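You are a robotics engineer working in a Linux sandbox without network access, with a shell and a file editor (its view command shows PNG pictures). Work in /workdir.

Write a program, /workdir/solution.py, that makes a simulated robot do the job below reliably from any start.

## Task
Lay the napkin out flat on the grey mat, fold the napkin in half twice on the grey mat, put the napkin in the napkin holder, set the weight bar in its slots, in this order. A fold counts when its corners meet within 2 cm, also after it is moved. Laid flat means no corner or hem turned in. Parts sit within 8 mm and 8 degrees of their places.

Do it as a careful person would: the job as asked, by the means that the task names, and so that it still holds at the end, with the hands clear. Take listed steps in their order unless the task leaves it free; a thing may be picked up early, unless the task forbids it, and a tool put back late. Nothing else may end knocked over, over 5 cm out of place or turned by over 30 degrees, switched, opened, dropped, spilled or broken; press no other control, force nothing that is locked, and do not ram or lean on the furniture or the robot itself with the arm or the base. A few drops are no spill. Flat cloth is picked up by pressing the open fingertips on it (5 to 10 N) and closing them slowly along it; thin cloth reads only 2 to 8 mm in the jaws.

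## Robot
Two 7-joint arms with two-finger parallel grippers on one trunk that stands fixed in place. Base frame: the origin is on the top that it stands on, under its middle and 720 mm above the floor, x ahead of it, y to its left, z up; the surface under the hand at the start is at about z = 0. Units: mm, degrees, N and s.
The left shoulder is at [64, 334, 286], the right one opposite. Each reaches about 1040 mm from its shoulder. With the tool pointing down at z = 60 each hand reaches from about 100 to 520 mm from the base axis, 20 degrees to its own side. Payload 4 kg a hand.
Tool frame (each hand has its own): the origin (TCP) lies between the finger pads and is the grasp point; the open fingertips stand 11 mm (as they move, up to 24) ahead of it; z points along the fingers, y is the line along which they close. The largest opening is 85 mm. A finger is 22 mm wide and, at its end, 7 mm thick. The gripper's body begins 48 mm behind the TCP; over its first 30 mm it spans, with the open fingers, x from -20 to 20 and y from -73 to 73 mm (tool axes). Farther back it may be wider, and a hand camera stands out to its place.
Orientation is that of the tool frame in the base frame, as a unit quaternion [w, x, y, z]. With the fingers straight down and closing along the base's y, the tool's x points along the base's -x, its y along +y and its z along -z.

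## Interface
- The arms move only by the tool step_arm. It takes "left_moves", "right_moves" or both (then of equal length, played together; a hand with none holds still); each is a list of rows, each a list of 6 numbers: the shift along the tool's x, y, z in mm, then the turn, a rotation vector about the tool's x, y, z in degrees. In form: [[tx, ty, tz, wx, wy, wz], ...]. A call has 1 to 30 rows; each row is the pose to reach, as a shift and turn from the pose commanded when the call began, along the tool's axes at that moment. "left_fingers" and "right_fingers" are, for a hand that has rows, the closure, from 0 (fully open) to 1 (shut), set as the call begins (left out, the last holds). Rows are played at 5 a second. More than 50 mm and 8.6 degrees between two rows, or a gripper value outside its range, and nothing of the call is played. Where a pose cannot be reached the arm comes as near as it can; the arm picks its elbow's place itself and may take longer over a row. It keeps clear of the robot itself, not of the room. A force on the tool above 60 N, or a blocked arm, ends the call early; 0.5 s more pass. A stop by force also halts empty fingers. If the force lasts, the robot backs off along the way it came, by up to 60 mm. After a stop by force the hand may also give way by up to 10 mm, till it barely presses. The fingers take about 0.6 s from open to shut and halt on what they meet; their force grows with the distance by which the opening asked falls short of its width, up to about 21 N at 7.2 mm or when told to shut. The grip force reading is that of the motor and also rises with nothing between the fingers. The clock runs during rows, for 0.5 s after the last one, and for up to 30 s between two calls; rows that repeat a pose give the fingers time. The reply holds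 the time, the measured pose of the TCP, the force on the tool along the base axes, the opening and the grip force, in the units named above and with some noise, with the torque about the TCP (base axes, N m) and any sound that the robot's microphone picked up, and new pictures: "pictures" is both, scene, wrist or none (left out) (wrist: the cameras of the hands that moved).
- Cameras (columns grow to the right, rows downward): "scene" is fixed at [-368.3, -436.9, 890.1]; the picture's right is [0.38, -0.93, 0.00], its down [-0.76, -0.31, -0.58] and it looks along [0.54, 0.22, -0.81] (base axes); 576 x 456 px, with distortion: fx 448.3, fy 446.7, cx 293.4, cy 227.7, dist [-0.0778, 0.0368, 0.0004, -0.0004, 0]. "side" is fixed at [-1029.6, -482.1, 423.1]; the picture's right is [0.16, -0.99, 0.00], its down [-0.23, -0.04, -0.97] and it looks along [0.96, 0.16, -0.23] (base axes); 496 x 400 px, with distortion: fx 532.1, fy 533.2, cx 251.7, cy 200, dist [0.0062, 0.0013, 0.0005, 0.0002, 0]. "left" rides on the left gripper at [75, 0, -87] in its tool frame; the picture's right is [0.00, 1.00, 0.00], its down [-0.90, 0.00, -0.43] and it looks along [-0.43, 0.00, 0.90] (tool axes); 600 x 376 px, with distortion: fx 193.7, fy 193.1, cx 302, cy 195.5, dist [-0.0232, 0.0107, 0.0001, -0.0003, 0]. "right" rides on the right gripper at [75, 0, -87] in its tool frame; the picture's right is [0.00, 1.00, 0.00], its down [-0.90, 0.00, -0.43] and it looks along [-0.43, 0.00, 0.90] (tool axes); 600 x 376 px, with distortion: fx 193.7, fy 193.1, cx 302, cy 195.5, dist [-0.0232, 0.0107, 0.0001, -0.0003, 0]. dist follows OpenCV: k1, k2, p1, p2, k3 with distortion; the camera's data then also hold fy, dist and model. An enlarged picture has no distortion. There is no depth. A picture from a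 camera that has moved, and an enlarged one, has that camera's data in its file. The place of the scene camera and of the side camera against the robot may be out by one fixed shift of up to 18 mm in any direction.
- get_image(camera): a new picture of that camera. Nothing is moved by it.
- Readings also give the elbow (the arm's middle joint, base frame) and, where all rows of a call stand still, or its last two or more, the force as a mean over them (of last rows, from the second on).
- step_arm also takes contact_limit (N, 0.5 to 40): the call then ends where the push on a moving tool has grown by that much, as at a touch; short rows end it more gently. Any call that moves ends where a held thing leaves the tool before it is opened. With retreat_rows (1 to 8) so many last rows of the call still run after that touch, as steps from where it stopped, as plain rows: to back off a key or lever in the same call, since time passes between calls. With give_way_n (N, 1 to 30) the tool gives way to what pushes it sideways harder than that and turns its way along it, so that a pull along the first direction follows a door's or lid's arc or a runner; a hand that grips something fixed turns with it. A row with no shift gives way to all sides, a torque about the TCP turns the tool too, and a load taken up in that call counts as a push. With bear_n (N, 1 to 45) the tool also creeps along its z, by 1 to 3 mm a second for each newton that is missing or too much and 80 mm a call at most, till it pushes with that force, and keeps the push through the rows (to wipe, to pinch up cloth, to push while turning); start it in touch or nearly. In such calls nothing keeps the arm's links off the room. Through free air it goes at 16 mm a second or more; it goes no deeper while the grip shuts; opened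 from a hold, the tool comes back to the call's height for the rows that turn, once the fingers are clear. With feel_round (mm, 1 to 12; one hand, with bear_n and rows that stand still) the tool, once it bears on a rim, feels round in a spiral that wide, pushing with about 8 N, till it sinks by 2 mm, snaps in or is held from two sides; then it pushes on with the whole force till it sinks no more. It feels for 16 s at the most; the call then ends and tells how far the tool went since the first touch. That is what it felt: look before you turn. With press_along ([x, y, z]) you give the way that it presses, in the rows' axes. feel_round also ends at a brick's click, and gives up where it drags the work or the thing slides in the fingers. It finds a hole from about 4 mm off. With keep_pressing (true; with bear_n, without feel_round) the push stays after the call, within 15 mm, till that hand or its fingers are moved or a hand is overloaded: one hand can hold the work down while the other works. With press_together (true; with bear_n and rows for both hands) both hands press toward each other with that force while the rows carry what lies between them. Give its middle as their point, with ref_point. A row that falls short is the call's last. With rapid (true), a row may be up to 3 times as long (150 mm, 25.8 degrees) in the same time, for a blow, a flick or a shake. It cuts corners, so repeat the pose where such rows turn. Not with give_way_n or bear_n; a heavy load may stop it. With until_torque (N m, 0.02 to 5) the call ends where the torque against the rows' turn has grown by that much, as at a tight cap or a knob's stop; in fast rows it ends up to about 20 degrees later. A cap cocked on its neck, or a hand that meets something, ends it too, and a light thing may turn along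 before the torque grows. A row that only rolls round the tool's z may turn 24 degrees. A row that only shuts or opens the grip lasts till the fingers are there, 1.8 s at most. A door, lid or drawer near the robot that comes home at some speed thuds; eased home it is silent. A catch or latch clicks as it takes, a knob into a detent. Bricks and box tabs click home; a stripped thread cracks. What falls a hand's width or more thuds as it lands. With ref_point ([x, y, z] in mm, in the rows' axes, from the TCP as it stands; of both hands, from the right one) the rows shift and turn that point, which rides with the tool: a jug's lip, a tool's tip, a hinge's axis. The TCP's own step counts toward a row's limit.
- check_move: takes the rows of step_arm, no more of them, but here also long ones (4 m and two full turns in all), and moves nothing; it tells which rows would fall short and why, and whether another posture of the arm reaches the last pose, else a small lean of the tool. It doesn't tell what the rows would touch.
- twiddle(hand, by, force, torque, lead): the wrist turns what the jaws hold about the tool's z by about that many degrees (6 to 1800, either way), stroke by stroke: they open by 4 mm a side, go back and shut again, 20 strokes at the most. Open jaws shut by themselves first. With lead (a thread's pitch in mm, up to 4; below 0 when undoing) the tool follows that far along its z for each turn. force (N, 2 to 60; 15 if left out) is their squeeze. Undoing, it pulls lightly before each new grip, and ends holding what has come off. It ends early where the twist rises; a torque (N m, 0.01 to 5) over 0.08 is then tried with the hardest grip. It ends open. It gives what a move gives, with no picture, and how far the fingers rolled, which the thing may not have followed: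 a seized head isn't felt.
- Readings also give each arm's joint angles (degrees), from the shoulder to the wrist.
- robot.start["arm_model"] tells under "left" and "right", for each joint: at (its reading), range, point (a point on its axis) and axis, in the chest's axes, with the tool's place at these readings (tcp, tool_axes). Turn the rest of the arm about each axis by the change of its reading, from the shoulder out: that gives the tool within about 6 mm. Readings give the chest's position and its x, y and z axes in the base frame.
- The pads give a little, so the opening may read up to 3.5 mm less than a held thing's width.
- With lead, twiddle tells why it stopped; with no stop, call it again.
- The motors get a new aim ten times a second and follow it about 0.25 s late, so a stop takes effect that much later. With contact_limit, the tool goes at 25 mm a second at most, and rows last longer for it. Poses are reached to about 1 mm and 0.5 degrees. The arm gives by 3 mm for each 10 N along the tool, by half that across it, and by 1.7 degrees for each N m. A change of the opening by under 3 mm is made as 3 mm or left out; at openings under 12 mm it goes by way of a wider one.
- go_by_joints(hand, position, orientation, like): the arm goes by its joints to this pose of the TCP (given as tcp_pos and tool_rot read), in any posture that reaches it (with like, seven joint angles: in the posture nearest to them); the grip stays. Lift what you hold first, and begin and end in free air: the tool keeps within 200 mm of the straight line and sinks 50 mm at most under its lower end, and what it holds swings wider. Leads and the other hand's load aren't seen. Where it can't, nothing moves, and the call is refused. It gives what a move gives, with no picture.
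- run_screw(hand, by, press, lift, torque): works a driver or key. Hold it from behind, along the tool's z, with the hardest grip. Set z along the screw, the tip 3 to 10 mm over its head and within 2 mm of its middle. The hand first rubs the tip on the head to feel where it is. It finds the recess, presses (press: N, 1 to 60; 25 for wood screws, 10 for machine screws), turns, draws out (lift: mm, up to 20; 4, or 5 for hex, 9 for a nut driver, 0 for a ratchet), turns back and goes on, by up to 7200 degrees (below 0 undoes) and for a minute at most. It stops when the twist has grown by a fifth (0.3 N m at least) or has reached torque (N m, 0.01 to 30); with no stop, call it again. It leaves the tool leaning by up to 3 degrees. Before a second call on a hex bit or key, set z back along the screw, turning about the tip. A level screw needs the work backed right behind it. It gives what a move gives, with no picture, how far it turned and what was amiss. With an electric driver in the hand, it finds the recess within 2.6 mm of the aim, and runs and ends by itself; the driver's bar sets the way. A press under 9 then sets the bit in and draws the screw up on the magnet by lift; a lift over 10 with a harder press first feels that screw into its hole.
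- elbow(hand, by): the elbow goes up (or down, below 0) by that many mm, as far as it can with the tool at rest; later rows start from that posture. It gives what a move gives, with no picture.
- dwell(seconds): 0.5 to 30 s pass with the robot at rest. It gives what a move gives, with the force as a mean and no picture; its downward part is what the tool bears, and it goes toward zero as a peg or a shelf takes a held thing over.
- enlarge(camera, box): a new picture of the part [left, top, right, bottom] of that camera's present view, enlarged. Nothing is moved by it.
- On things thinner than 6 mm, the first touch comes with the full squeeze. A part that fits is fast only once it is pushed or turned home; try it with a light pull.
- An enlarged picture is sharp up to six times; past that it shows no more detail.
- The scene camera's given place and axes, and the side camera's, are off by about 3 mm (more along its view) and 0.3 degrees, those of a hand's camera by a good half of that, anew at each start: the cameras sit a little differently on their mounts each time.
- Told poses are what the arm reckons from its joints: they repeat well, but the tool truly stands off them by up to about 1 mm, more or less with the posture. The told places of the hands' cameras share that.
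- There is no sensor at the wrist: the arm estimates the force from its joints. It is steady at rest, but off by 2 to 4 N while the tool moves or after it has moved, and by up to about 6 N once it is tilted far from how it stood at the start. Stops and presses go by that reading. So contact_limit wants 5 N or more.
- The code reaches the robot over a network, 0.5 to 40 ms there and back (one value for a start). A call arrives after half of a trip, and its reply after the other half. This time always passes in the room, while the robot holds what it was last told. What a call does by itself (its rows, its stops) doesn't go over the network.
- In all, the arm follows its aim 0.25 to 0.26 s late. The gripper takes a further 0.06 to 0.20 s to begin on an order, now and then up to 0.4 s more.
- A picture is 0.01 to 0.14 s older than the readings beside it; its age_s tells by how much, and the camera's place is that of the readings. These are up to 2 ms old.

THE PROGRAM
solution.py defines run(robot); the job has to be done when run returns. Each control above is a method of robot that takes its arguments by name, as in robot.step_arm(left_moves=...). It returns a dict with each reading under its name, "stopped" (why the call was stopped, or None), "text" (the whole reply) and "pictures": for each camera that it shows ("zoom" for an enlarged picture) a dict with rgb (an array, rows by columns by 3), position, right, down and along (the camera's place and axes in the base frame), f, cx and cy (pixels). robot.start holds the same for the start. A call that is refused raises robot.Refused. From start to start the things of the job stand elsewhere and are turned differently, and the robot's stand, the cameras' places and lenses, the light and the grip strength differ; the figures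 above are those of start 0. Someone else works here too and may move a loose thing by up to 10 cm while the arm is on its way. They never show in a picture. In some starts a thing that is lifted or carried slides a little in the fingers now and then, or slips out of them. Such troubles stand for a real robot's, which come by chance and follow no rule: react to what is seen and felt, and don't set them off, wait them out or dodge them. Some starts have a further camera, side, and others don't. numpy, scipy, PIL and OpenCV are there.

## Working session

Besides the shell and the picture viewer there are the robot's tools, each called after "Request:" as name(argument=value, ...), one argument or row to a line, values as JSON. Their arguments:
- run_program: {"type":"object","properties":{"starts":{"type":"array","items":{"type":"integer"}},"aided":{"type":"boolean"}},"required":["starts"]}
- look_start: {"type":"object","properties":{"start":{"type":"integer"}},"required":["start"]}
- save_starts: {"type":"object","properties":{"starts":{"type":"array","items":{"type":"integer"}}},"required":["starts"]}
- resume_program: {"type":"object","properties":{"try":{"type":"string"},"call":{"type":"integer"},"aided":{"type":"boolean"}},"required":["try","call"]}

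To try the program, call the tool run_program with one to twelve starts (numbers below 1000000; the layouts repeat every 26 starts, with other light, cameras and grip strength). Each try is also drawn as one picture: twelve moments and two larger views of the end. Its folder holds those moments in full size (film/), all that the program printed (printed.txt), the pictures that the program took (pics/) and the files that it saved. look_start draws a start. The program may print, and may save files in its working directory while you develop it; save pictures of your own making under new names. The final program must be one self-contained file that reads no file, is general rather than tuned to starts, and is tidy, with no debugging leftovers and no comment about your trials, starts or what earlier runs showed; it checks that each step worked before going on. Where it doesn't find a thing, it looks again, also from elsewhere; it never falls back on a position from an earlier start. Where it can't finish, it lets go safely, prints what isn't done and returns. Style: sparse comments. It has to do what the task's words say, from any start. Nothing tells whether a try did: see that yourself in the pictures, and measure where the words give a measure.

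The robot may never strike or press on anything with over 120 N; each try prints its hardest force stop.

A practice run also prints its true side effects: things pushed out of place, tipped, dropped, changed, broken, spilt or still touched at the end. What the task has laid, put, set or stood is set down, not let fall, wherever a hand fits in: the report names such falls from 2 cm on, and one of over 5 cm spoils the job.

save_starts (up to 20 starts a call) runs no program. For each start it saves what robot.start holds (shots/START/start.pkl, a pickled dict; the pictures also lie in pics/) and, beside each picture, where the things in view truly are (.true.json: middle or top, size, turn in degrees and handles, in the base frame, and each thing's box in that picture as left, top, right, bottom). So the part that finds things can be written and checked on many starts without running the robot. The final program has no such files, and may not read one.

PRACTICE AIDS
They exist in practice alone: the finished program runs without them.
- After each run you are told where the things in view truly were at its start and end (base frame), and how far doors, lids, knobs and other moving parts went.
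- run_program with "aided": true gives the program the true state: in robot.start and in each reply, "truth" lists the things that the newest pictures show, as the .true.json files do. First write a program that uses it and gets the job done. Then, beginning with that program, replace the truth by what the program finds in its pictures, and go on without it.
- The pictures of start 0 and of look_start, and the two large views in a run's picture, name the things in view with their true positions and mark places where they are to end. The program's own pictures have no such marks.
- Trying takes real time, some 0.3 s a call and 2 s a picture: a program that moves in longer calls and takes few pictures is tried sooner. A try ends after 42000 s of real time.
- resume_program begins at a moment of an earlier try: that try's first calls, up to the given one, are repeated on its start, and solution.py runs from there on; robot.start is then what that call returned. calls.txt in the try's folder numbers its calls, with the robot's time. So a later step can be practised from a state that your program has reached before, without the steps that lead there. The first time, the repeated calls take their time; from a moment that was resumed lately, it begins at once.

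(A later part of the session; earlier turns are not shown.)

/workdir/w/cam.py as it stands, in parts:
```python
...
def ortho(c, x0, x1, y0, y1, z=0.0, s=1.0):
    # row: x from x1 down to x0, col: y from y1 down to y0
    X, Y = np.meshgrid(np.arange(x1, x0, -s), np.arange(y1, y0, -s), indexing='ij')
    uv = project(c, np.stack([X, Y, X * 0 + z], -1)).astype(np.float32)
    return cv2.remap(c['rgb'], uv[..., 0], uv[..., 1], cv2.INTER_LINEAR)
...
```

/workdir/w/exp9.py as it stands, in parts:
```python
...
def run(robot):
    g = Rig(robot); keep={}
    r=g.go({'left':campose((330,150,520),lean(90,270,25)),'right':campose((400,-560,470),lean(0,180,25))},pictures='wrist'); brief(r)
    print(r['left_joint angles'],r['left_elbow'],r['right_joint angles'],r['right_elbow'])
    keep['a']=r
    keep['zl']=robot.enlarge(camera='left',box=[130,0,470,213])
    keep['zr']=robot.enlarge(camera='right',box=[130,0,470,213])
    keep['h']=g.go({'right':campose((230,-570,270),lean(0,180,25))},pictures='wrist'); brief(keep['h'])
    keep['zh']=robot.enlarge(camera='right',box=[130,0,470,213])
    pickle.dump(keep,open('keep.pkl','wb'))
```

View /workdir/w/a.png

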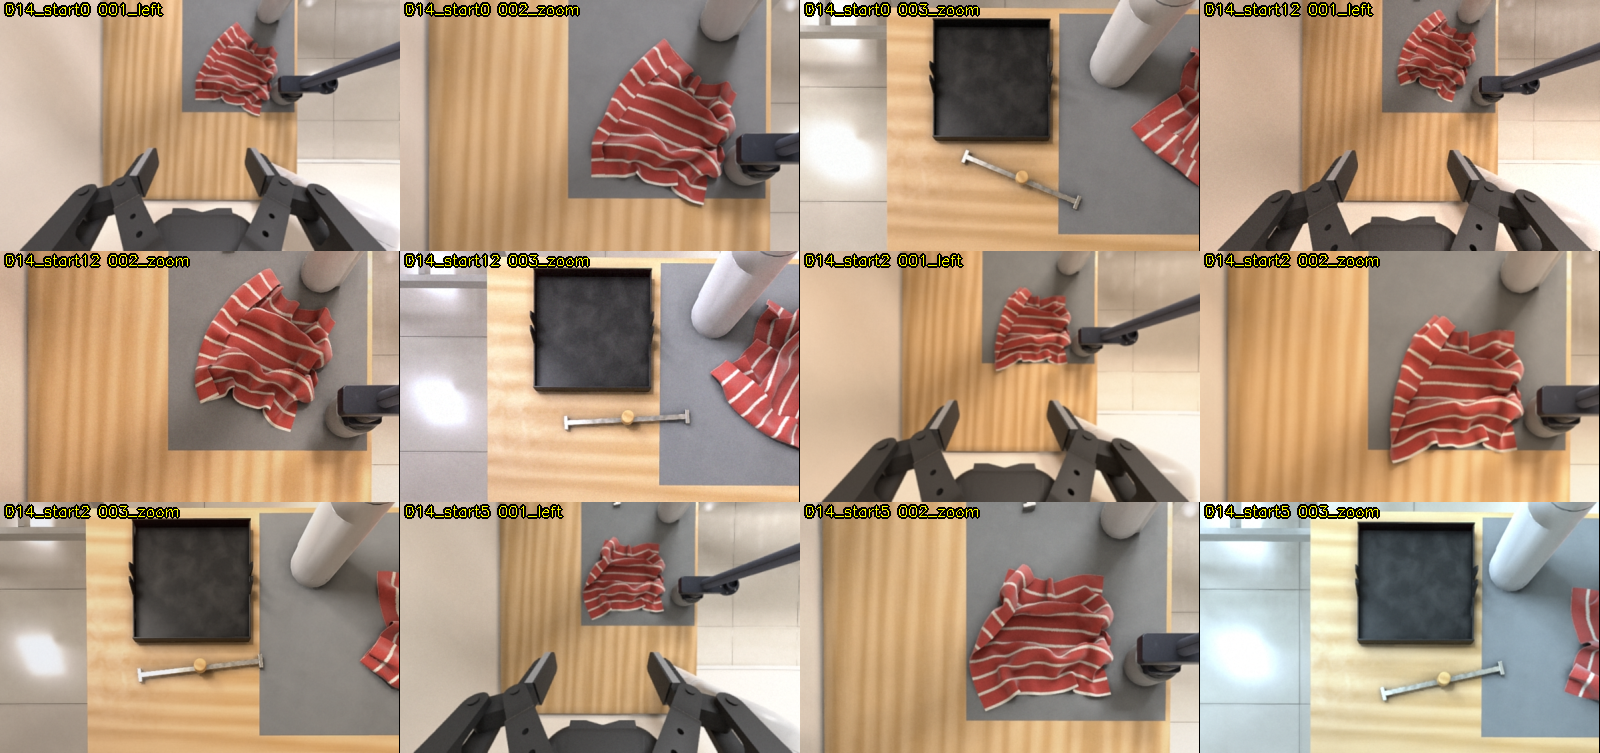

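```bash
cd /workdir
python3 - <<'EOF'
import sys; sys.path.insert(0,'w')
from cam import *; import pickle
k=pickle.load(open('runs/003_start0/keep.pkl','rb'))
z4=k[3]['pictures']['zoom']; z6=k[5]['pictures']['zoom']
k=pickle.load(open('runs/014_start0/keep.pkl','rb'))
zh=k['zh']['pictures']['zoom']; zr=k['zr']['pictures']['zoom']
def tile(c,x0,x1,y0,y1,z,s=0.2):
    im=ortho(c,x0,x1,y0,y1,z,s); im=np.clip(255*(im/255.)**0.7,0,255).astype(np.uint8)
    for x in range(int(x0/10)*10,int(x1),10):
        r=int((x1-x)/s); cv2.line(im,(0,r),(12,r),(0,255,255),1); cv2.putText(im,str(x),(14,r+4),0,0.35,(255,0,0),1)
    for y in range(int(y0/10)*10,int(y1),10):
        r=int((y1-y)/s); cv2.line(im,(r,0),(r,12),(0,255,255),1); cv2.putText(im,str(y),(r-14,24),0,0.35,(255,0,0),1)
    return im
a=[tile(z4,65,135,-490,-430,42),tile(z4,65,135,-730,-670,42),tile(zh,65,135,-490,-430,42),tile(zh,65,135,-730,-670,42)]
b=[tile(z4,175,245,-490,-430,20),tile(zh,175,245,-490,-430,20),tile(z6,215,285,-665,-605,10),tile(z6,265,335,-550,-490,34)]
cv2.imwrite('w/a.png',np.vstack([np.hstack(a),np.hstack(b)])[:,:,::-1])
EOF
```

```text
(no output)
```

View /workdir/w/a.png

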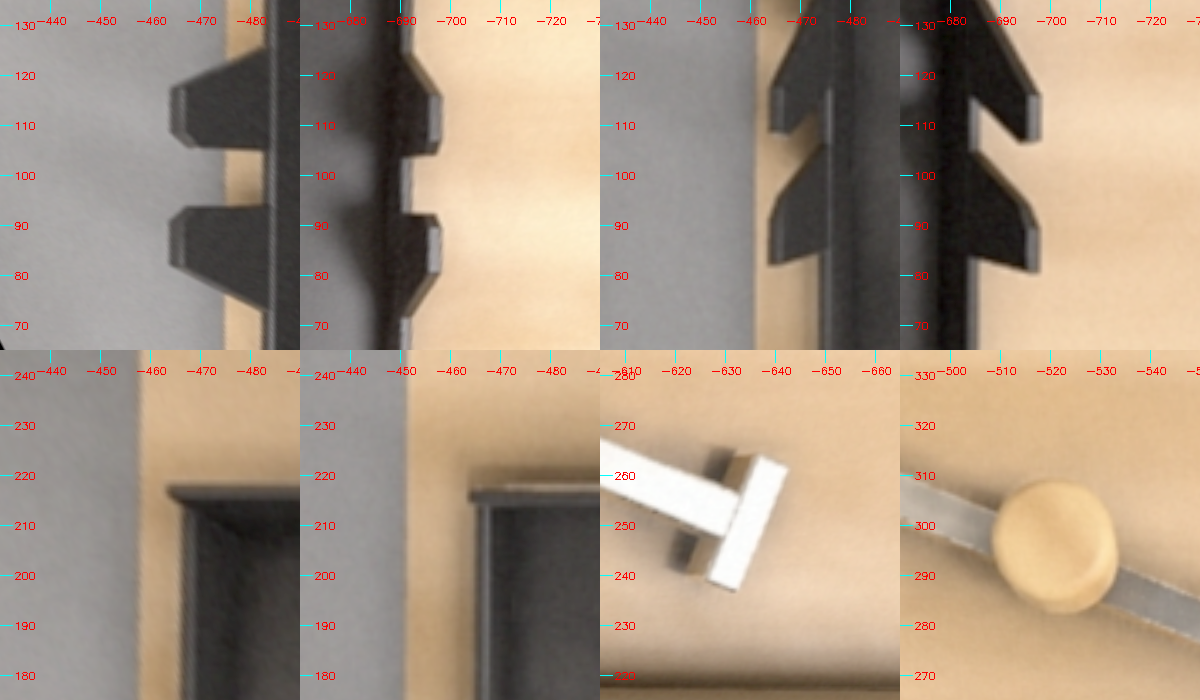

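```bash
cd /workdir; echo ------; cat w/base.py; echo ------; cat w/cam.py; echo ------; cat w/xlib.py; ls w runs; nproc; free -g
```

```text
------
import numpy as np, cv2, pickle
from scipy.spatial.transform import Rotation as Rot, Slerp

def quat_R(q):
    return Rot.from_quat([q[1], q[2], q[3], q[0]]).as_matrix()

def R_quat(R):
    x, y, z, w = Rot.from_matrix(R).as_quat()
    return [float(w), float(x), float(y), float(z)]

def down(yaw=0.0, pitch=0.0, roll=0.0):
    R0 = np.diag([-1.0, 1.0, -1.0])
    return (Rot.from_euler('z', yaw, degrees=True).as_matrix() @ R0
            @ Rot.from_euler('yx', [pitch, roll], degrees=True).as_matrix())

class Rig:
    def __init__(s, robot):
        s.r = robot
        s.last = robot.start
        s.cmd = {h: s.pose(h) for h in ('left', 'right')}
    def pose(s, h):
        return np.array(s.last[h + '_tcp_pos'], float), quat_R(s.last[h + '_tool_rot'])
    def play(s, paths, fingers=None, **kw):
        n = max(len(p) for p in paths.values())
        for i in range(0, n, 30):
            args = dict(kw)
            if i + 30 < n: args.pop('pictures', None)
            ends = {}
            for h, path in paths.items():
                path = (list(path) + [path[-1]] * (n - len(path)))[i:i + 30]
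                p0, R0 = s.cmd[h]
                args[h + '_moves'] = [[*map(float, R0.T @ (p - p0)), *map(float, Rot.from_matrix(R0.T @ R).as_rotvec(degrees=True))] for p, R in path]
                ends[h] = path[-1]
                if fingers and h in fingers and i == 0: args[h + '_fingers'] = float(fingers[h])
            s.last = s.r.step_arm(**args)
            for h in paths:
                p, R = s.pose(h)
                off = np.linalg.norm(p - ends[h][0]) > 4 or np.degrees(Rot.from_matrix(R.T @ ends[h][1]).magnitude()) > 2
                s.cmd[h] = (p, R) if (s.last['stopped'] or off or 'bear_n' in kw) else ends[h]
            if s.last['stopped']:
                print('stopped', s.last['stopped'])
                break
        return s.last
    def go(s, goals, step=40.0, turn=8.0, **kw):
        n = 1
        goals = {h: (np.array(p, float), s.cmd[h][1] if R is None else R) for h, (p, R) in goals.items()}
        for h, (p, R) in goals.items():
            p0, R0 = s.cmd[h]
            n = max(n, int(np.ceil(np.linalg.norm(p - p0) / step)), int(np.ceil(np.degrees(Rot.from_matrix(R0.T @ R).magnitude()) / turn)))
        paths = {}
        for h, (p, R) in goals.items():
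            p0, R0 = s.cmd[h]
            v = Rot.from_matrix(R0.T @ R).as_rotvec()
            paths[h] = [(p0 + (p - p0) * k / n, R0 @ Rot.from_rotvec(v * k / n).as_matrix()) for k in range(1, n + 1)]
        return s.play(paths, **kw)
------
import numpy as np, cv2
def cam_axes(c):
    return np.array([c['right'], c['down'], c['along']], float)
def project(c, P):
    q = (np.asarray(P, float) - c['position']) @ cam_axes(c).T
    z = np.maximum(q[..., 2], 1e-3)
    x, y = q[..., 0] / z, q[..., 1] / z
    if c.get('dist') is not None:
        k1, k2, p1, p2, k3 = c['dist']
        r2 = np.minimum(x * x + y * y, 6.0)
        k = 1 + r2 * (k1 + r2 * (k2 + r2 * k3))
        x, y = x * k + 2 * p1 * x * y + p2 * (r2 + 2 * x * x), y * k + p1 * (r2 + 2 * y * y) + 2 * p2 * x * y
    return np.stack([c['cx'] + c['f'] * x, c['cy'] + c.get('fy', c['f']) * y], -1)
def rays(c, uv):
    uv = np.asarray(uv, float).reshape(-1, 1, 2)
    K = np.array([[c['f'], 0, c['cx']], [0, c.get('fy', c['f']), c['cy']], [0, 0, 1]])
    d = np.array(c['dist'], float) if c.get('dist') is not None else np.zeros(5)
    n = cv2.undistortPoints(uv, K, d).reshape(-1, 2)
    return np.c_[n, np.ones(len(n))] @ cam_axes(c)
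def on_plane(c, uv, z=0.0):
    d = rays(c, uv); p = np.asarray(c['position'], float)
    return p + d * ((z - p[2]) / d[:, 2:3])
def ortho(c, x0, x1, y0, y1, z=0.0, s=1.0):
    # row: x from x1 down to x0, col: y from y1 down to y0
    X, Y = np.meshgrid(np.arange(x1, x0, -s), np.arange(y1, y0, -s), indexing='ij')
    uv = project(c, np.stack([X, Y, X * 0 + z], -1)).astype(np.float32)
    return cv2.remap(c['rgb'], uv[..., 0], uv[..., 1], cv2.INTER_LINEAR)
def grid(im, x1, y1, s=1.0, d=100):
    im = im.copy()
    for x in range(-1000, 1000, d):
        r = int((x1 - x) / s); cv2.line(im, (0, r), (im.shape[1], r), (0, 255, 255), 1); cv2.putText(im, str(x), (2, r - 2), 0, 0.4, (0, 0, 255), 1)
        c = int((y1 - x) / s); cv2.line(im, (c, 0), (c, im.shape[0]), (0, 255, 255), 1); cv2.putText(im, str(x), (c + 2, 12), 0, 0.4, (0, 0, 255), 1)
    return im
------

import time
def lean(yaw, az, tilt):
    a=np.radians(az)
    return Rot.from_rotvec(np.array([np.sin(a),-np.cos(a),0])*tilt,degrees=True).as_matrix()@down(yaw)
T0=time.time(); CAMS={}
def brief(r,tag=''):
    print(tag,r['time'],'real %.0f'%(time.time()-T0),r['stopped'] or '',*[(h[0],r[h+'_tcp_pos'],r[h+'_wrist_force'][2],r[h+'_grip_width'],r[h+'_finger_force']) for h in('left','right')])
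    t=nap(r)
    if t: print('   own',np.array(t['own_corners']).astype(int).tolist(),t['lies_open'],t['top_z'],t['centre'])
def nap(r):
    for t in r.get('truth') or []:
        if t['name']=='napkin': return t
def hold(g,hands,n=1,**kw):
    return g.play({h:[g.cmd[h]]*n for h in hands},**kw)
def clo(w): return 1-w/85.
def snap(g,name,cam,P=None,half=None):
    if P is None: c=g.r.get_image(camera=cam); im=c['pictures'][cam]['rgb']
    else:
        c=CAMS.setdefault(cam,None) or g.r.get_image(camera=cam)['pictures'][cam]; CAMS[cam]=c
        u,v=project(c,np.array(P,float)); d=np.linalg.norm(np.array(P)-c['position']); s=half*c['f']/d
        H,W=c['rgb'].shape[:2]
        c=g.r.enlarge(camera=cam,box=[int(max(0,u-s)),int(max(0,v-s*.75)),int(min(W,u+s)),int(min(H,v+s*.75))]); im=c['pictures']['zoom']['rgb']
    snap.n+=1
    cv2.imwrite('s%02d_%s.png'%(snap.n,name),im[:,:,::-1]); return c
snap.n=0
def pinch(g,goals,w=40,force=7,steps=4):
    hs=list(goals)
    g.go({h:(np.array([p[0],p[1],70.]),R) for h,(p,R) in goals.items()},fingers={h:clo(w) for h in hs})
    r=g.go({h:(np.array([p[0],p[1],30.]),R) for h,(p,R) in goals.items()},step=15); brief(r,'above')
    r=hold(g,hs,6,bear_n=force); brief(r,'bear')
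    for k in range(1,steps+1):
        r=hold(g,hs,2,bear_n=force,fingers={h:clo(w*(1-k/steps)) for h in hs}); brief(r,'close')
    return r
def pinch2(g,goals,w=40,force=7):
    hs=list(goals)
    g.go({h:(np.array([p[0],p[1],60.]),R) for h,(p,R) in goals.items()},fingers={h:clo(w) for h in hs})
    r=g.go({h:(np.array([p[0],p[1],27.]),R) for h,(p,R) in goals.items()},step=20); brief(r,'above')
    r=hold(g,hs,4,bear_n=force); brief(r,'bear')
    r=hold(g,hs,2,bear_n=force,fingers={h:1 for h in hs}); brief(r,'close')
    return r
def unit(v): v=np.array(v,float); return v/np.linalg.norm(v)
def ang(v): return np.degrees(np.arctan2(v[1],v[0]))
def look(g,name,p=(330,-100,330),pitch=25):
    r=g.go({'left':(p,lean(0,180,pitch)),'right':((400,-480,250),down())},pictures='wrist'); brief(r,'look')
    c=r['pictures']['left']; snap.n+=1
    cv2.imwrite('s%02d_%s.png'%(snap.n,name),grid(ortho(c,-50,650,-450,300,0,1.25),650,300,1.25)[:,:,::-1])
    return r
def pinch3(g,goals,w=30,force=7):
    "goals give the fingertips' place"
    hs=list(goals)
    at=lambda p,R,z:(np.array([p[0],p[1],z])-R[:,2]*24+[0,0,11*abs(R[2,0])],R)
    g.go({h:at(p,R,40) for h,(p,R) in goals.items()},fingers={h:clo(w) for h in hs})
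    r=g.go({h:at(p,R,2) for h,(p,R) in goals.items()},step=20); brief(r,'above')
    r=hold(g,hs,4,bear_n=force); brief(r,'bear')
    r=hold(g,hs,2,bear_n=force,fingers={h:1 for h in hs}); brief(r,'close')
    return r
def tip(p,R): return (np.array(p,float)-R[:,2]*24,R)
def zoomw(g,name,hand,P,half=60):
    c=dict(g.r.get_image(camera=hand)['pictures'][hand])
    u,v=project(c,np.array(P,float)); d=np.linalg.norm(np.array(P)-c['position']); s=half*c['f']/d
    c=g.r.enlarge(camera=hand,box=[int(max(0,u-s)),int(max(0,v-s*.63)),int(min(600,u+s)),int(min(376,v+s*.63))])
    snap.n+=1
    cv2.imwrite('s%02d_%s.png'%(snap.n,name),c['pictures']['zoom']['rgb'][:,:,::-1])
def brief(r,tag=''):
    print(tag,r['time'],'real %.0f'%(time.time()-T0),(r['stopped'] or '')[:60],*['%s%s F%s w%.1f'%(h[0],np.round(r[h+'_tcp_pos']).astype(int).tolist(),np.round(r[h+'_wrist_force']).astype(int).tolist(),r[h+'_grip_width']) for h in('left','right')],end=' ')
    t=nap(r)
    if t: print('| own',str(np.array(t['own_corners']).astype(int).tolist()).replace(' ',''),t['lies_open'],t['top_z'],end='')
    print()
def pinch4(g,goals,w=36,force=7,slack=None):
    hs=list(goals)
    at=lambda p,R,z:(np.array([p[0],p[1],z])-R[:,2]*24+[0,0,11*abs(R[2,0])],R)
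    g.go({h:at(p,R,40) for h,(p,R) in goals.items()},fingers={h:clo(w) for h in hs})
    r=g.go({h:at(p,R,2) for h,(p,R) in goals.items()},step=20)
    r=hold(g,hs,3,bear_n=force); brief(r,'bear')
    if len(hs)==2:
        e=np.r_[unit(goals['right'][0]-goals['left'][0]),0]*(w/2 if slack is None else slack)
        r=g.go({'left':(g.cmd['left'][0]+e,None),'right':(g.cmd['right'][0]-e,None)},step=7,bear_n=force); brief(r,'slack')
    r=hold(g,hs,2,bear_n=force,fingers={h:1 for h in hs}); brief(r,'close')
    return r
def tipof(g,h): p,R=g.cmd[h]; return p+R[:,2]*24
def arc(g,ends,H,rots,parts=((0,.5),(.5,.8),(.8,1)),zend=16,view=None,n=22):
    a={h:tipof(g,h) for h in ends}; R0={h:g.cmd[h][1] for h in ends}
    def P(t):
        th=np.pi*t; s=(1-np.cos(th))/2; s=0.5*s+0.5*t
        out={}
        for h in ends:
            z=a[h][2]*(1-t)+zend*t+H*max(0,np.sin(th))**0.9
            k=min(1,max(0,(t-0.2)/0.65))
            R=R0[h]@Rot.from_rotvec(Rot.from_matrix(R0[h].T@rots[h]).as_rotvec()*k).as_matrix()
            out[h]=tip((*(a[h][:2]+(np.array(ends[h])-a[h][:2])*s),z),R)
        return out
    for t0,t1 in parts:
        ps=[P(t) for t in np.linspace(t0,t1,int((t1-t0)*n)+2)[1:]]
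        r=g.play({h:[p[h] for p in ps] for h in ends}); brief(r,'arc')
        if view: snap(g,'side',*view)
    return r
def through(g,keys,step=25,**kw):
    "keys: hand -> list of (tip, R)"
    n=len(next(iter(keys.values()))); paths={h:[] for h in keys}; cur={h:(tipof(g,h),g.cmd[h][1]) for h in keys}
    for i in range(n):
        m=1
        for h in keys:
            p,R=keys[h][i]; m=max(m,int(np.ceil(np.linalg.norm(np.array(p)-cur[h][0])/step)),int(np.ceil(np.degrees(Rot.from_matrix(cur[h][1].T@R).magnitude())/6)))
        for h in keys:
            p,R=keys[h][i]; p=np.array(p,float); v=Rot.from_matrix(cur[h][1].T@R).as_rotvec()
            paths[h]+=[tip(cur[h][0]+(p-cur[h][0])*k/m,cur[h][1]@Rot.from_rotvec(v*k/m).as_matrix()) for k in range(1,m+1)]
            cur[h]=(p,R)
    return g.play(paths,**kw)
runs:
003_start0
004_start15
005_start15
006_start15
007_start15
008_start15
009_start15
010_start15
011_start15
012_start15
013_start15
014_start0
014_start12
014_start2
014_start5
014_start7
014_start9

w:
a.png
base.py
cam.py
exp1.py
exp2.py
exp3.py
exp4.py
exp5.py
exp6.py
exp7.py
exp8.py
exp9.py
m0.png
m1.png
m2.png
mont.py
xlib.py
2
               total        used        free      shared  buff/cache   available
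Mem:               3           0           3           0           0           3
Swap:              0           0           0
```

View /workdir/start0/pics/000_scene.png

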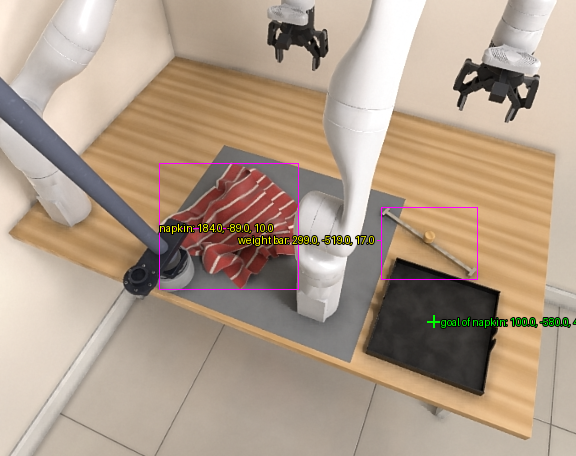

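```bash
cd /workdir; cat w/exp9.py; cat w/mont.py; ls runs/014_start0 runs/014_start0/*; cat start0/pics/000_scene.true.json 2>/dev/null | head -80; ls start0/pics; ls shots/0 shots/0/pics; cat shots/0/pics/*scene.true.json
```

```text
def campose(c,R): return (np.array(c,float)-R@np.array([75,0,-87.]),R)
def run(robot):
    g = Rig(robot); keep={}
    r=g.go({'left':campose((330,150,520),lean(90,270,25)),'right':campose((400,-560,470),lean(0,180,25))},pictures='wrist'); brief(r)
    print(r['left_joint angles'],r['left_elbow'],r['right_joint angles'],r['right_elbow'])
    keep['a']=r
    keep['zl']=robot.enlarge(camera='left',box=[130,0,470,213])
    keep['zr']=robot.enlarge(camera='right',box=[130,0,470,213])
    keep['h']=g.go({'right':campose((230,-570,270),lean(0,180,25))},pictures='wrist'); brief(keep['h'])
    keep['zh']=robot.enlarge(camera='right',box=[130,0,470,213])
    pickle.dump(keep,open('keep.pkl','wb'))
import sys, cv2, numpy as np, os
out, cols, files = sys.argv[1], int(sys.argv[2]), sys.argv[3:]
W = int(os.environ.get('W', 600)); H = int(os.environ.get('H', 400))
ims = []
for f in files:
    im = cv2.imread(f); s = min(W / im.shape[1], H / im.shape[0])
    im = cv2.resize(im, None, fx=s, fy=s, interpolation=cv2.INTER_AREA if s < 1 else cv2.INTER_CUBIC)
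    c = np.zeros((H, W, 3), np.uint8); c[:im.shape[0], :im.shape[1]] = im[:H, :W]
    lab = os.path.basename(f)[:-4]
    if os.environ.get('D'): lab = f.split('/')[1] + ' ' + lab
    cv2.putText(c, lab, (4, 14), 0, 0.5, (0, 0, 0), 3); cv2.putText(c, lab, (4, 14), 0, 0.5, (0, 255, 255), 1)
    ims.append(c)
while len(ims) % cols: ims.append(ims[0] * 0)
cv2.imwrite(out, np.vstack([np.hstack(ims[i:i + cols]) for i in range(0, len(ims), cols)]))
runs/014_start0/calls.txt
runs/014_start0/film.png
runs/014_start0/keep.pkl
runs/014_start0/printed.txt
runs/014_start0/solution.py

runs/014_start0:
calls.txt
film
film.png
keep.pkl
pics
printed.txt
solution.py

runs/014_start0/film:
00_0s.png
01_0s.png
02_0s.png
03_5s.png
04_5s.png
05_5s.png
06_5s.png
07_5s.png
08_5s.png
09_5s.png
10_5s.png
11_5s.png

runs/014_start0/pics:
000_left.json
000_left.png
000_right.json
000_right.png
000_scene.json
000_scene.png
000_side.json
000_side.png
001_left.json
001_left.png
001_right.json
001_right.png
002_zoom.json
002_zoom.png
003_zoom.json
003_zoom.png
004_right.json
004_right.png
006_zoom.json
006_zoom.png
000_left.json
000_left.png
000_right.json
000_right.png
000_scene.json
000_scene.png
000_side.json
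000_side.png
shots/0:
pics
start.pkl

shots/0/pics:
000_left.json
000_left.png
000_left.true.json
000_right.json
000_right.png
000_right.true.json
000_scene.json
000_scene.png
000_scene.true.json
000_side.json
000_side.png
000_side.true.json
{"time_s": 0.0, "things": [{"name": "napkin", "centre": [184.0, -89.0, 10.0], "corners": [[99.0, 96.0, 8.0], [20.0, -163.0, 1.0], [190.0, -290.0, 2.0], [357.0, 31.0, 1.0]], "top_z": 45.0, "own_corners": [[99.0, 96.0, 8.0], [20.0, -163.0, 1.0], [156.0, -241.0, 4.0], [326.0, 29.0, 2.0]], "lies_open": 0.57, "box": [159, 163, 298, 289]}, {"name": "grey mat", "top": [182.0, -180.0, 0.0], "size": [520.0, 460.0], "yaw": -90.0}, {"name": "napkin holder", "top": [100.0, -580.0, 4.0], "size": [228.0, 228.0], "yaw": -90.0}, {"name": "weight bar", "centre": [299.0, -519.0, 17.0], "size": [256.0, 28.0, 34.0], "yaw": -112.0, "tilt": 0, "foot_top_z": [0.0, 34.0], "box": [381, 207, 477, 279]}]}
```

```bash
cd /workdir; W=600 H=376 D=1 python3 w/mont.py w/m0.png 3 runs/014_start{0,2,5,7,9,12}/pics/002_zoom.png runs/014_start{0,2,5}/pics/001_left.png; W=400 H=317 D=1 python3 w/mont.py w/m1.png 5 shots/{1,3,4,6,8,10,11,13,14,16,17,18,19,20,21,22,23,24,25,15}/pics/000_scene.png
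```

```text
(no output)
```

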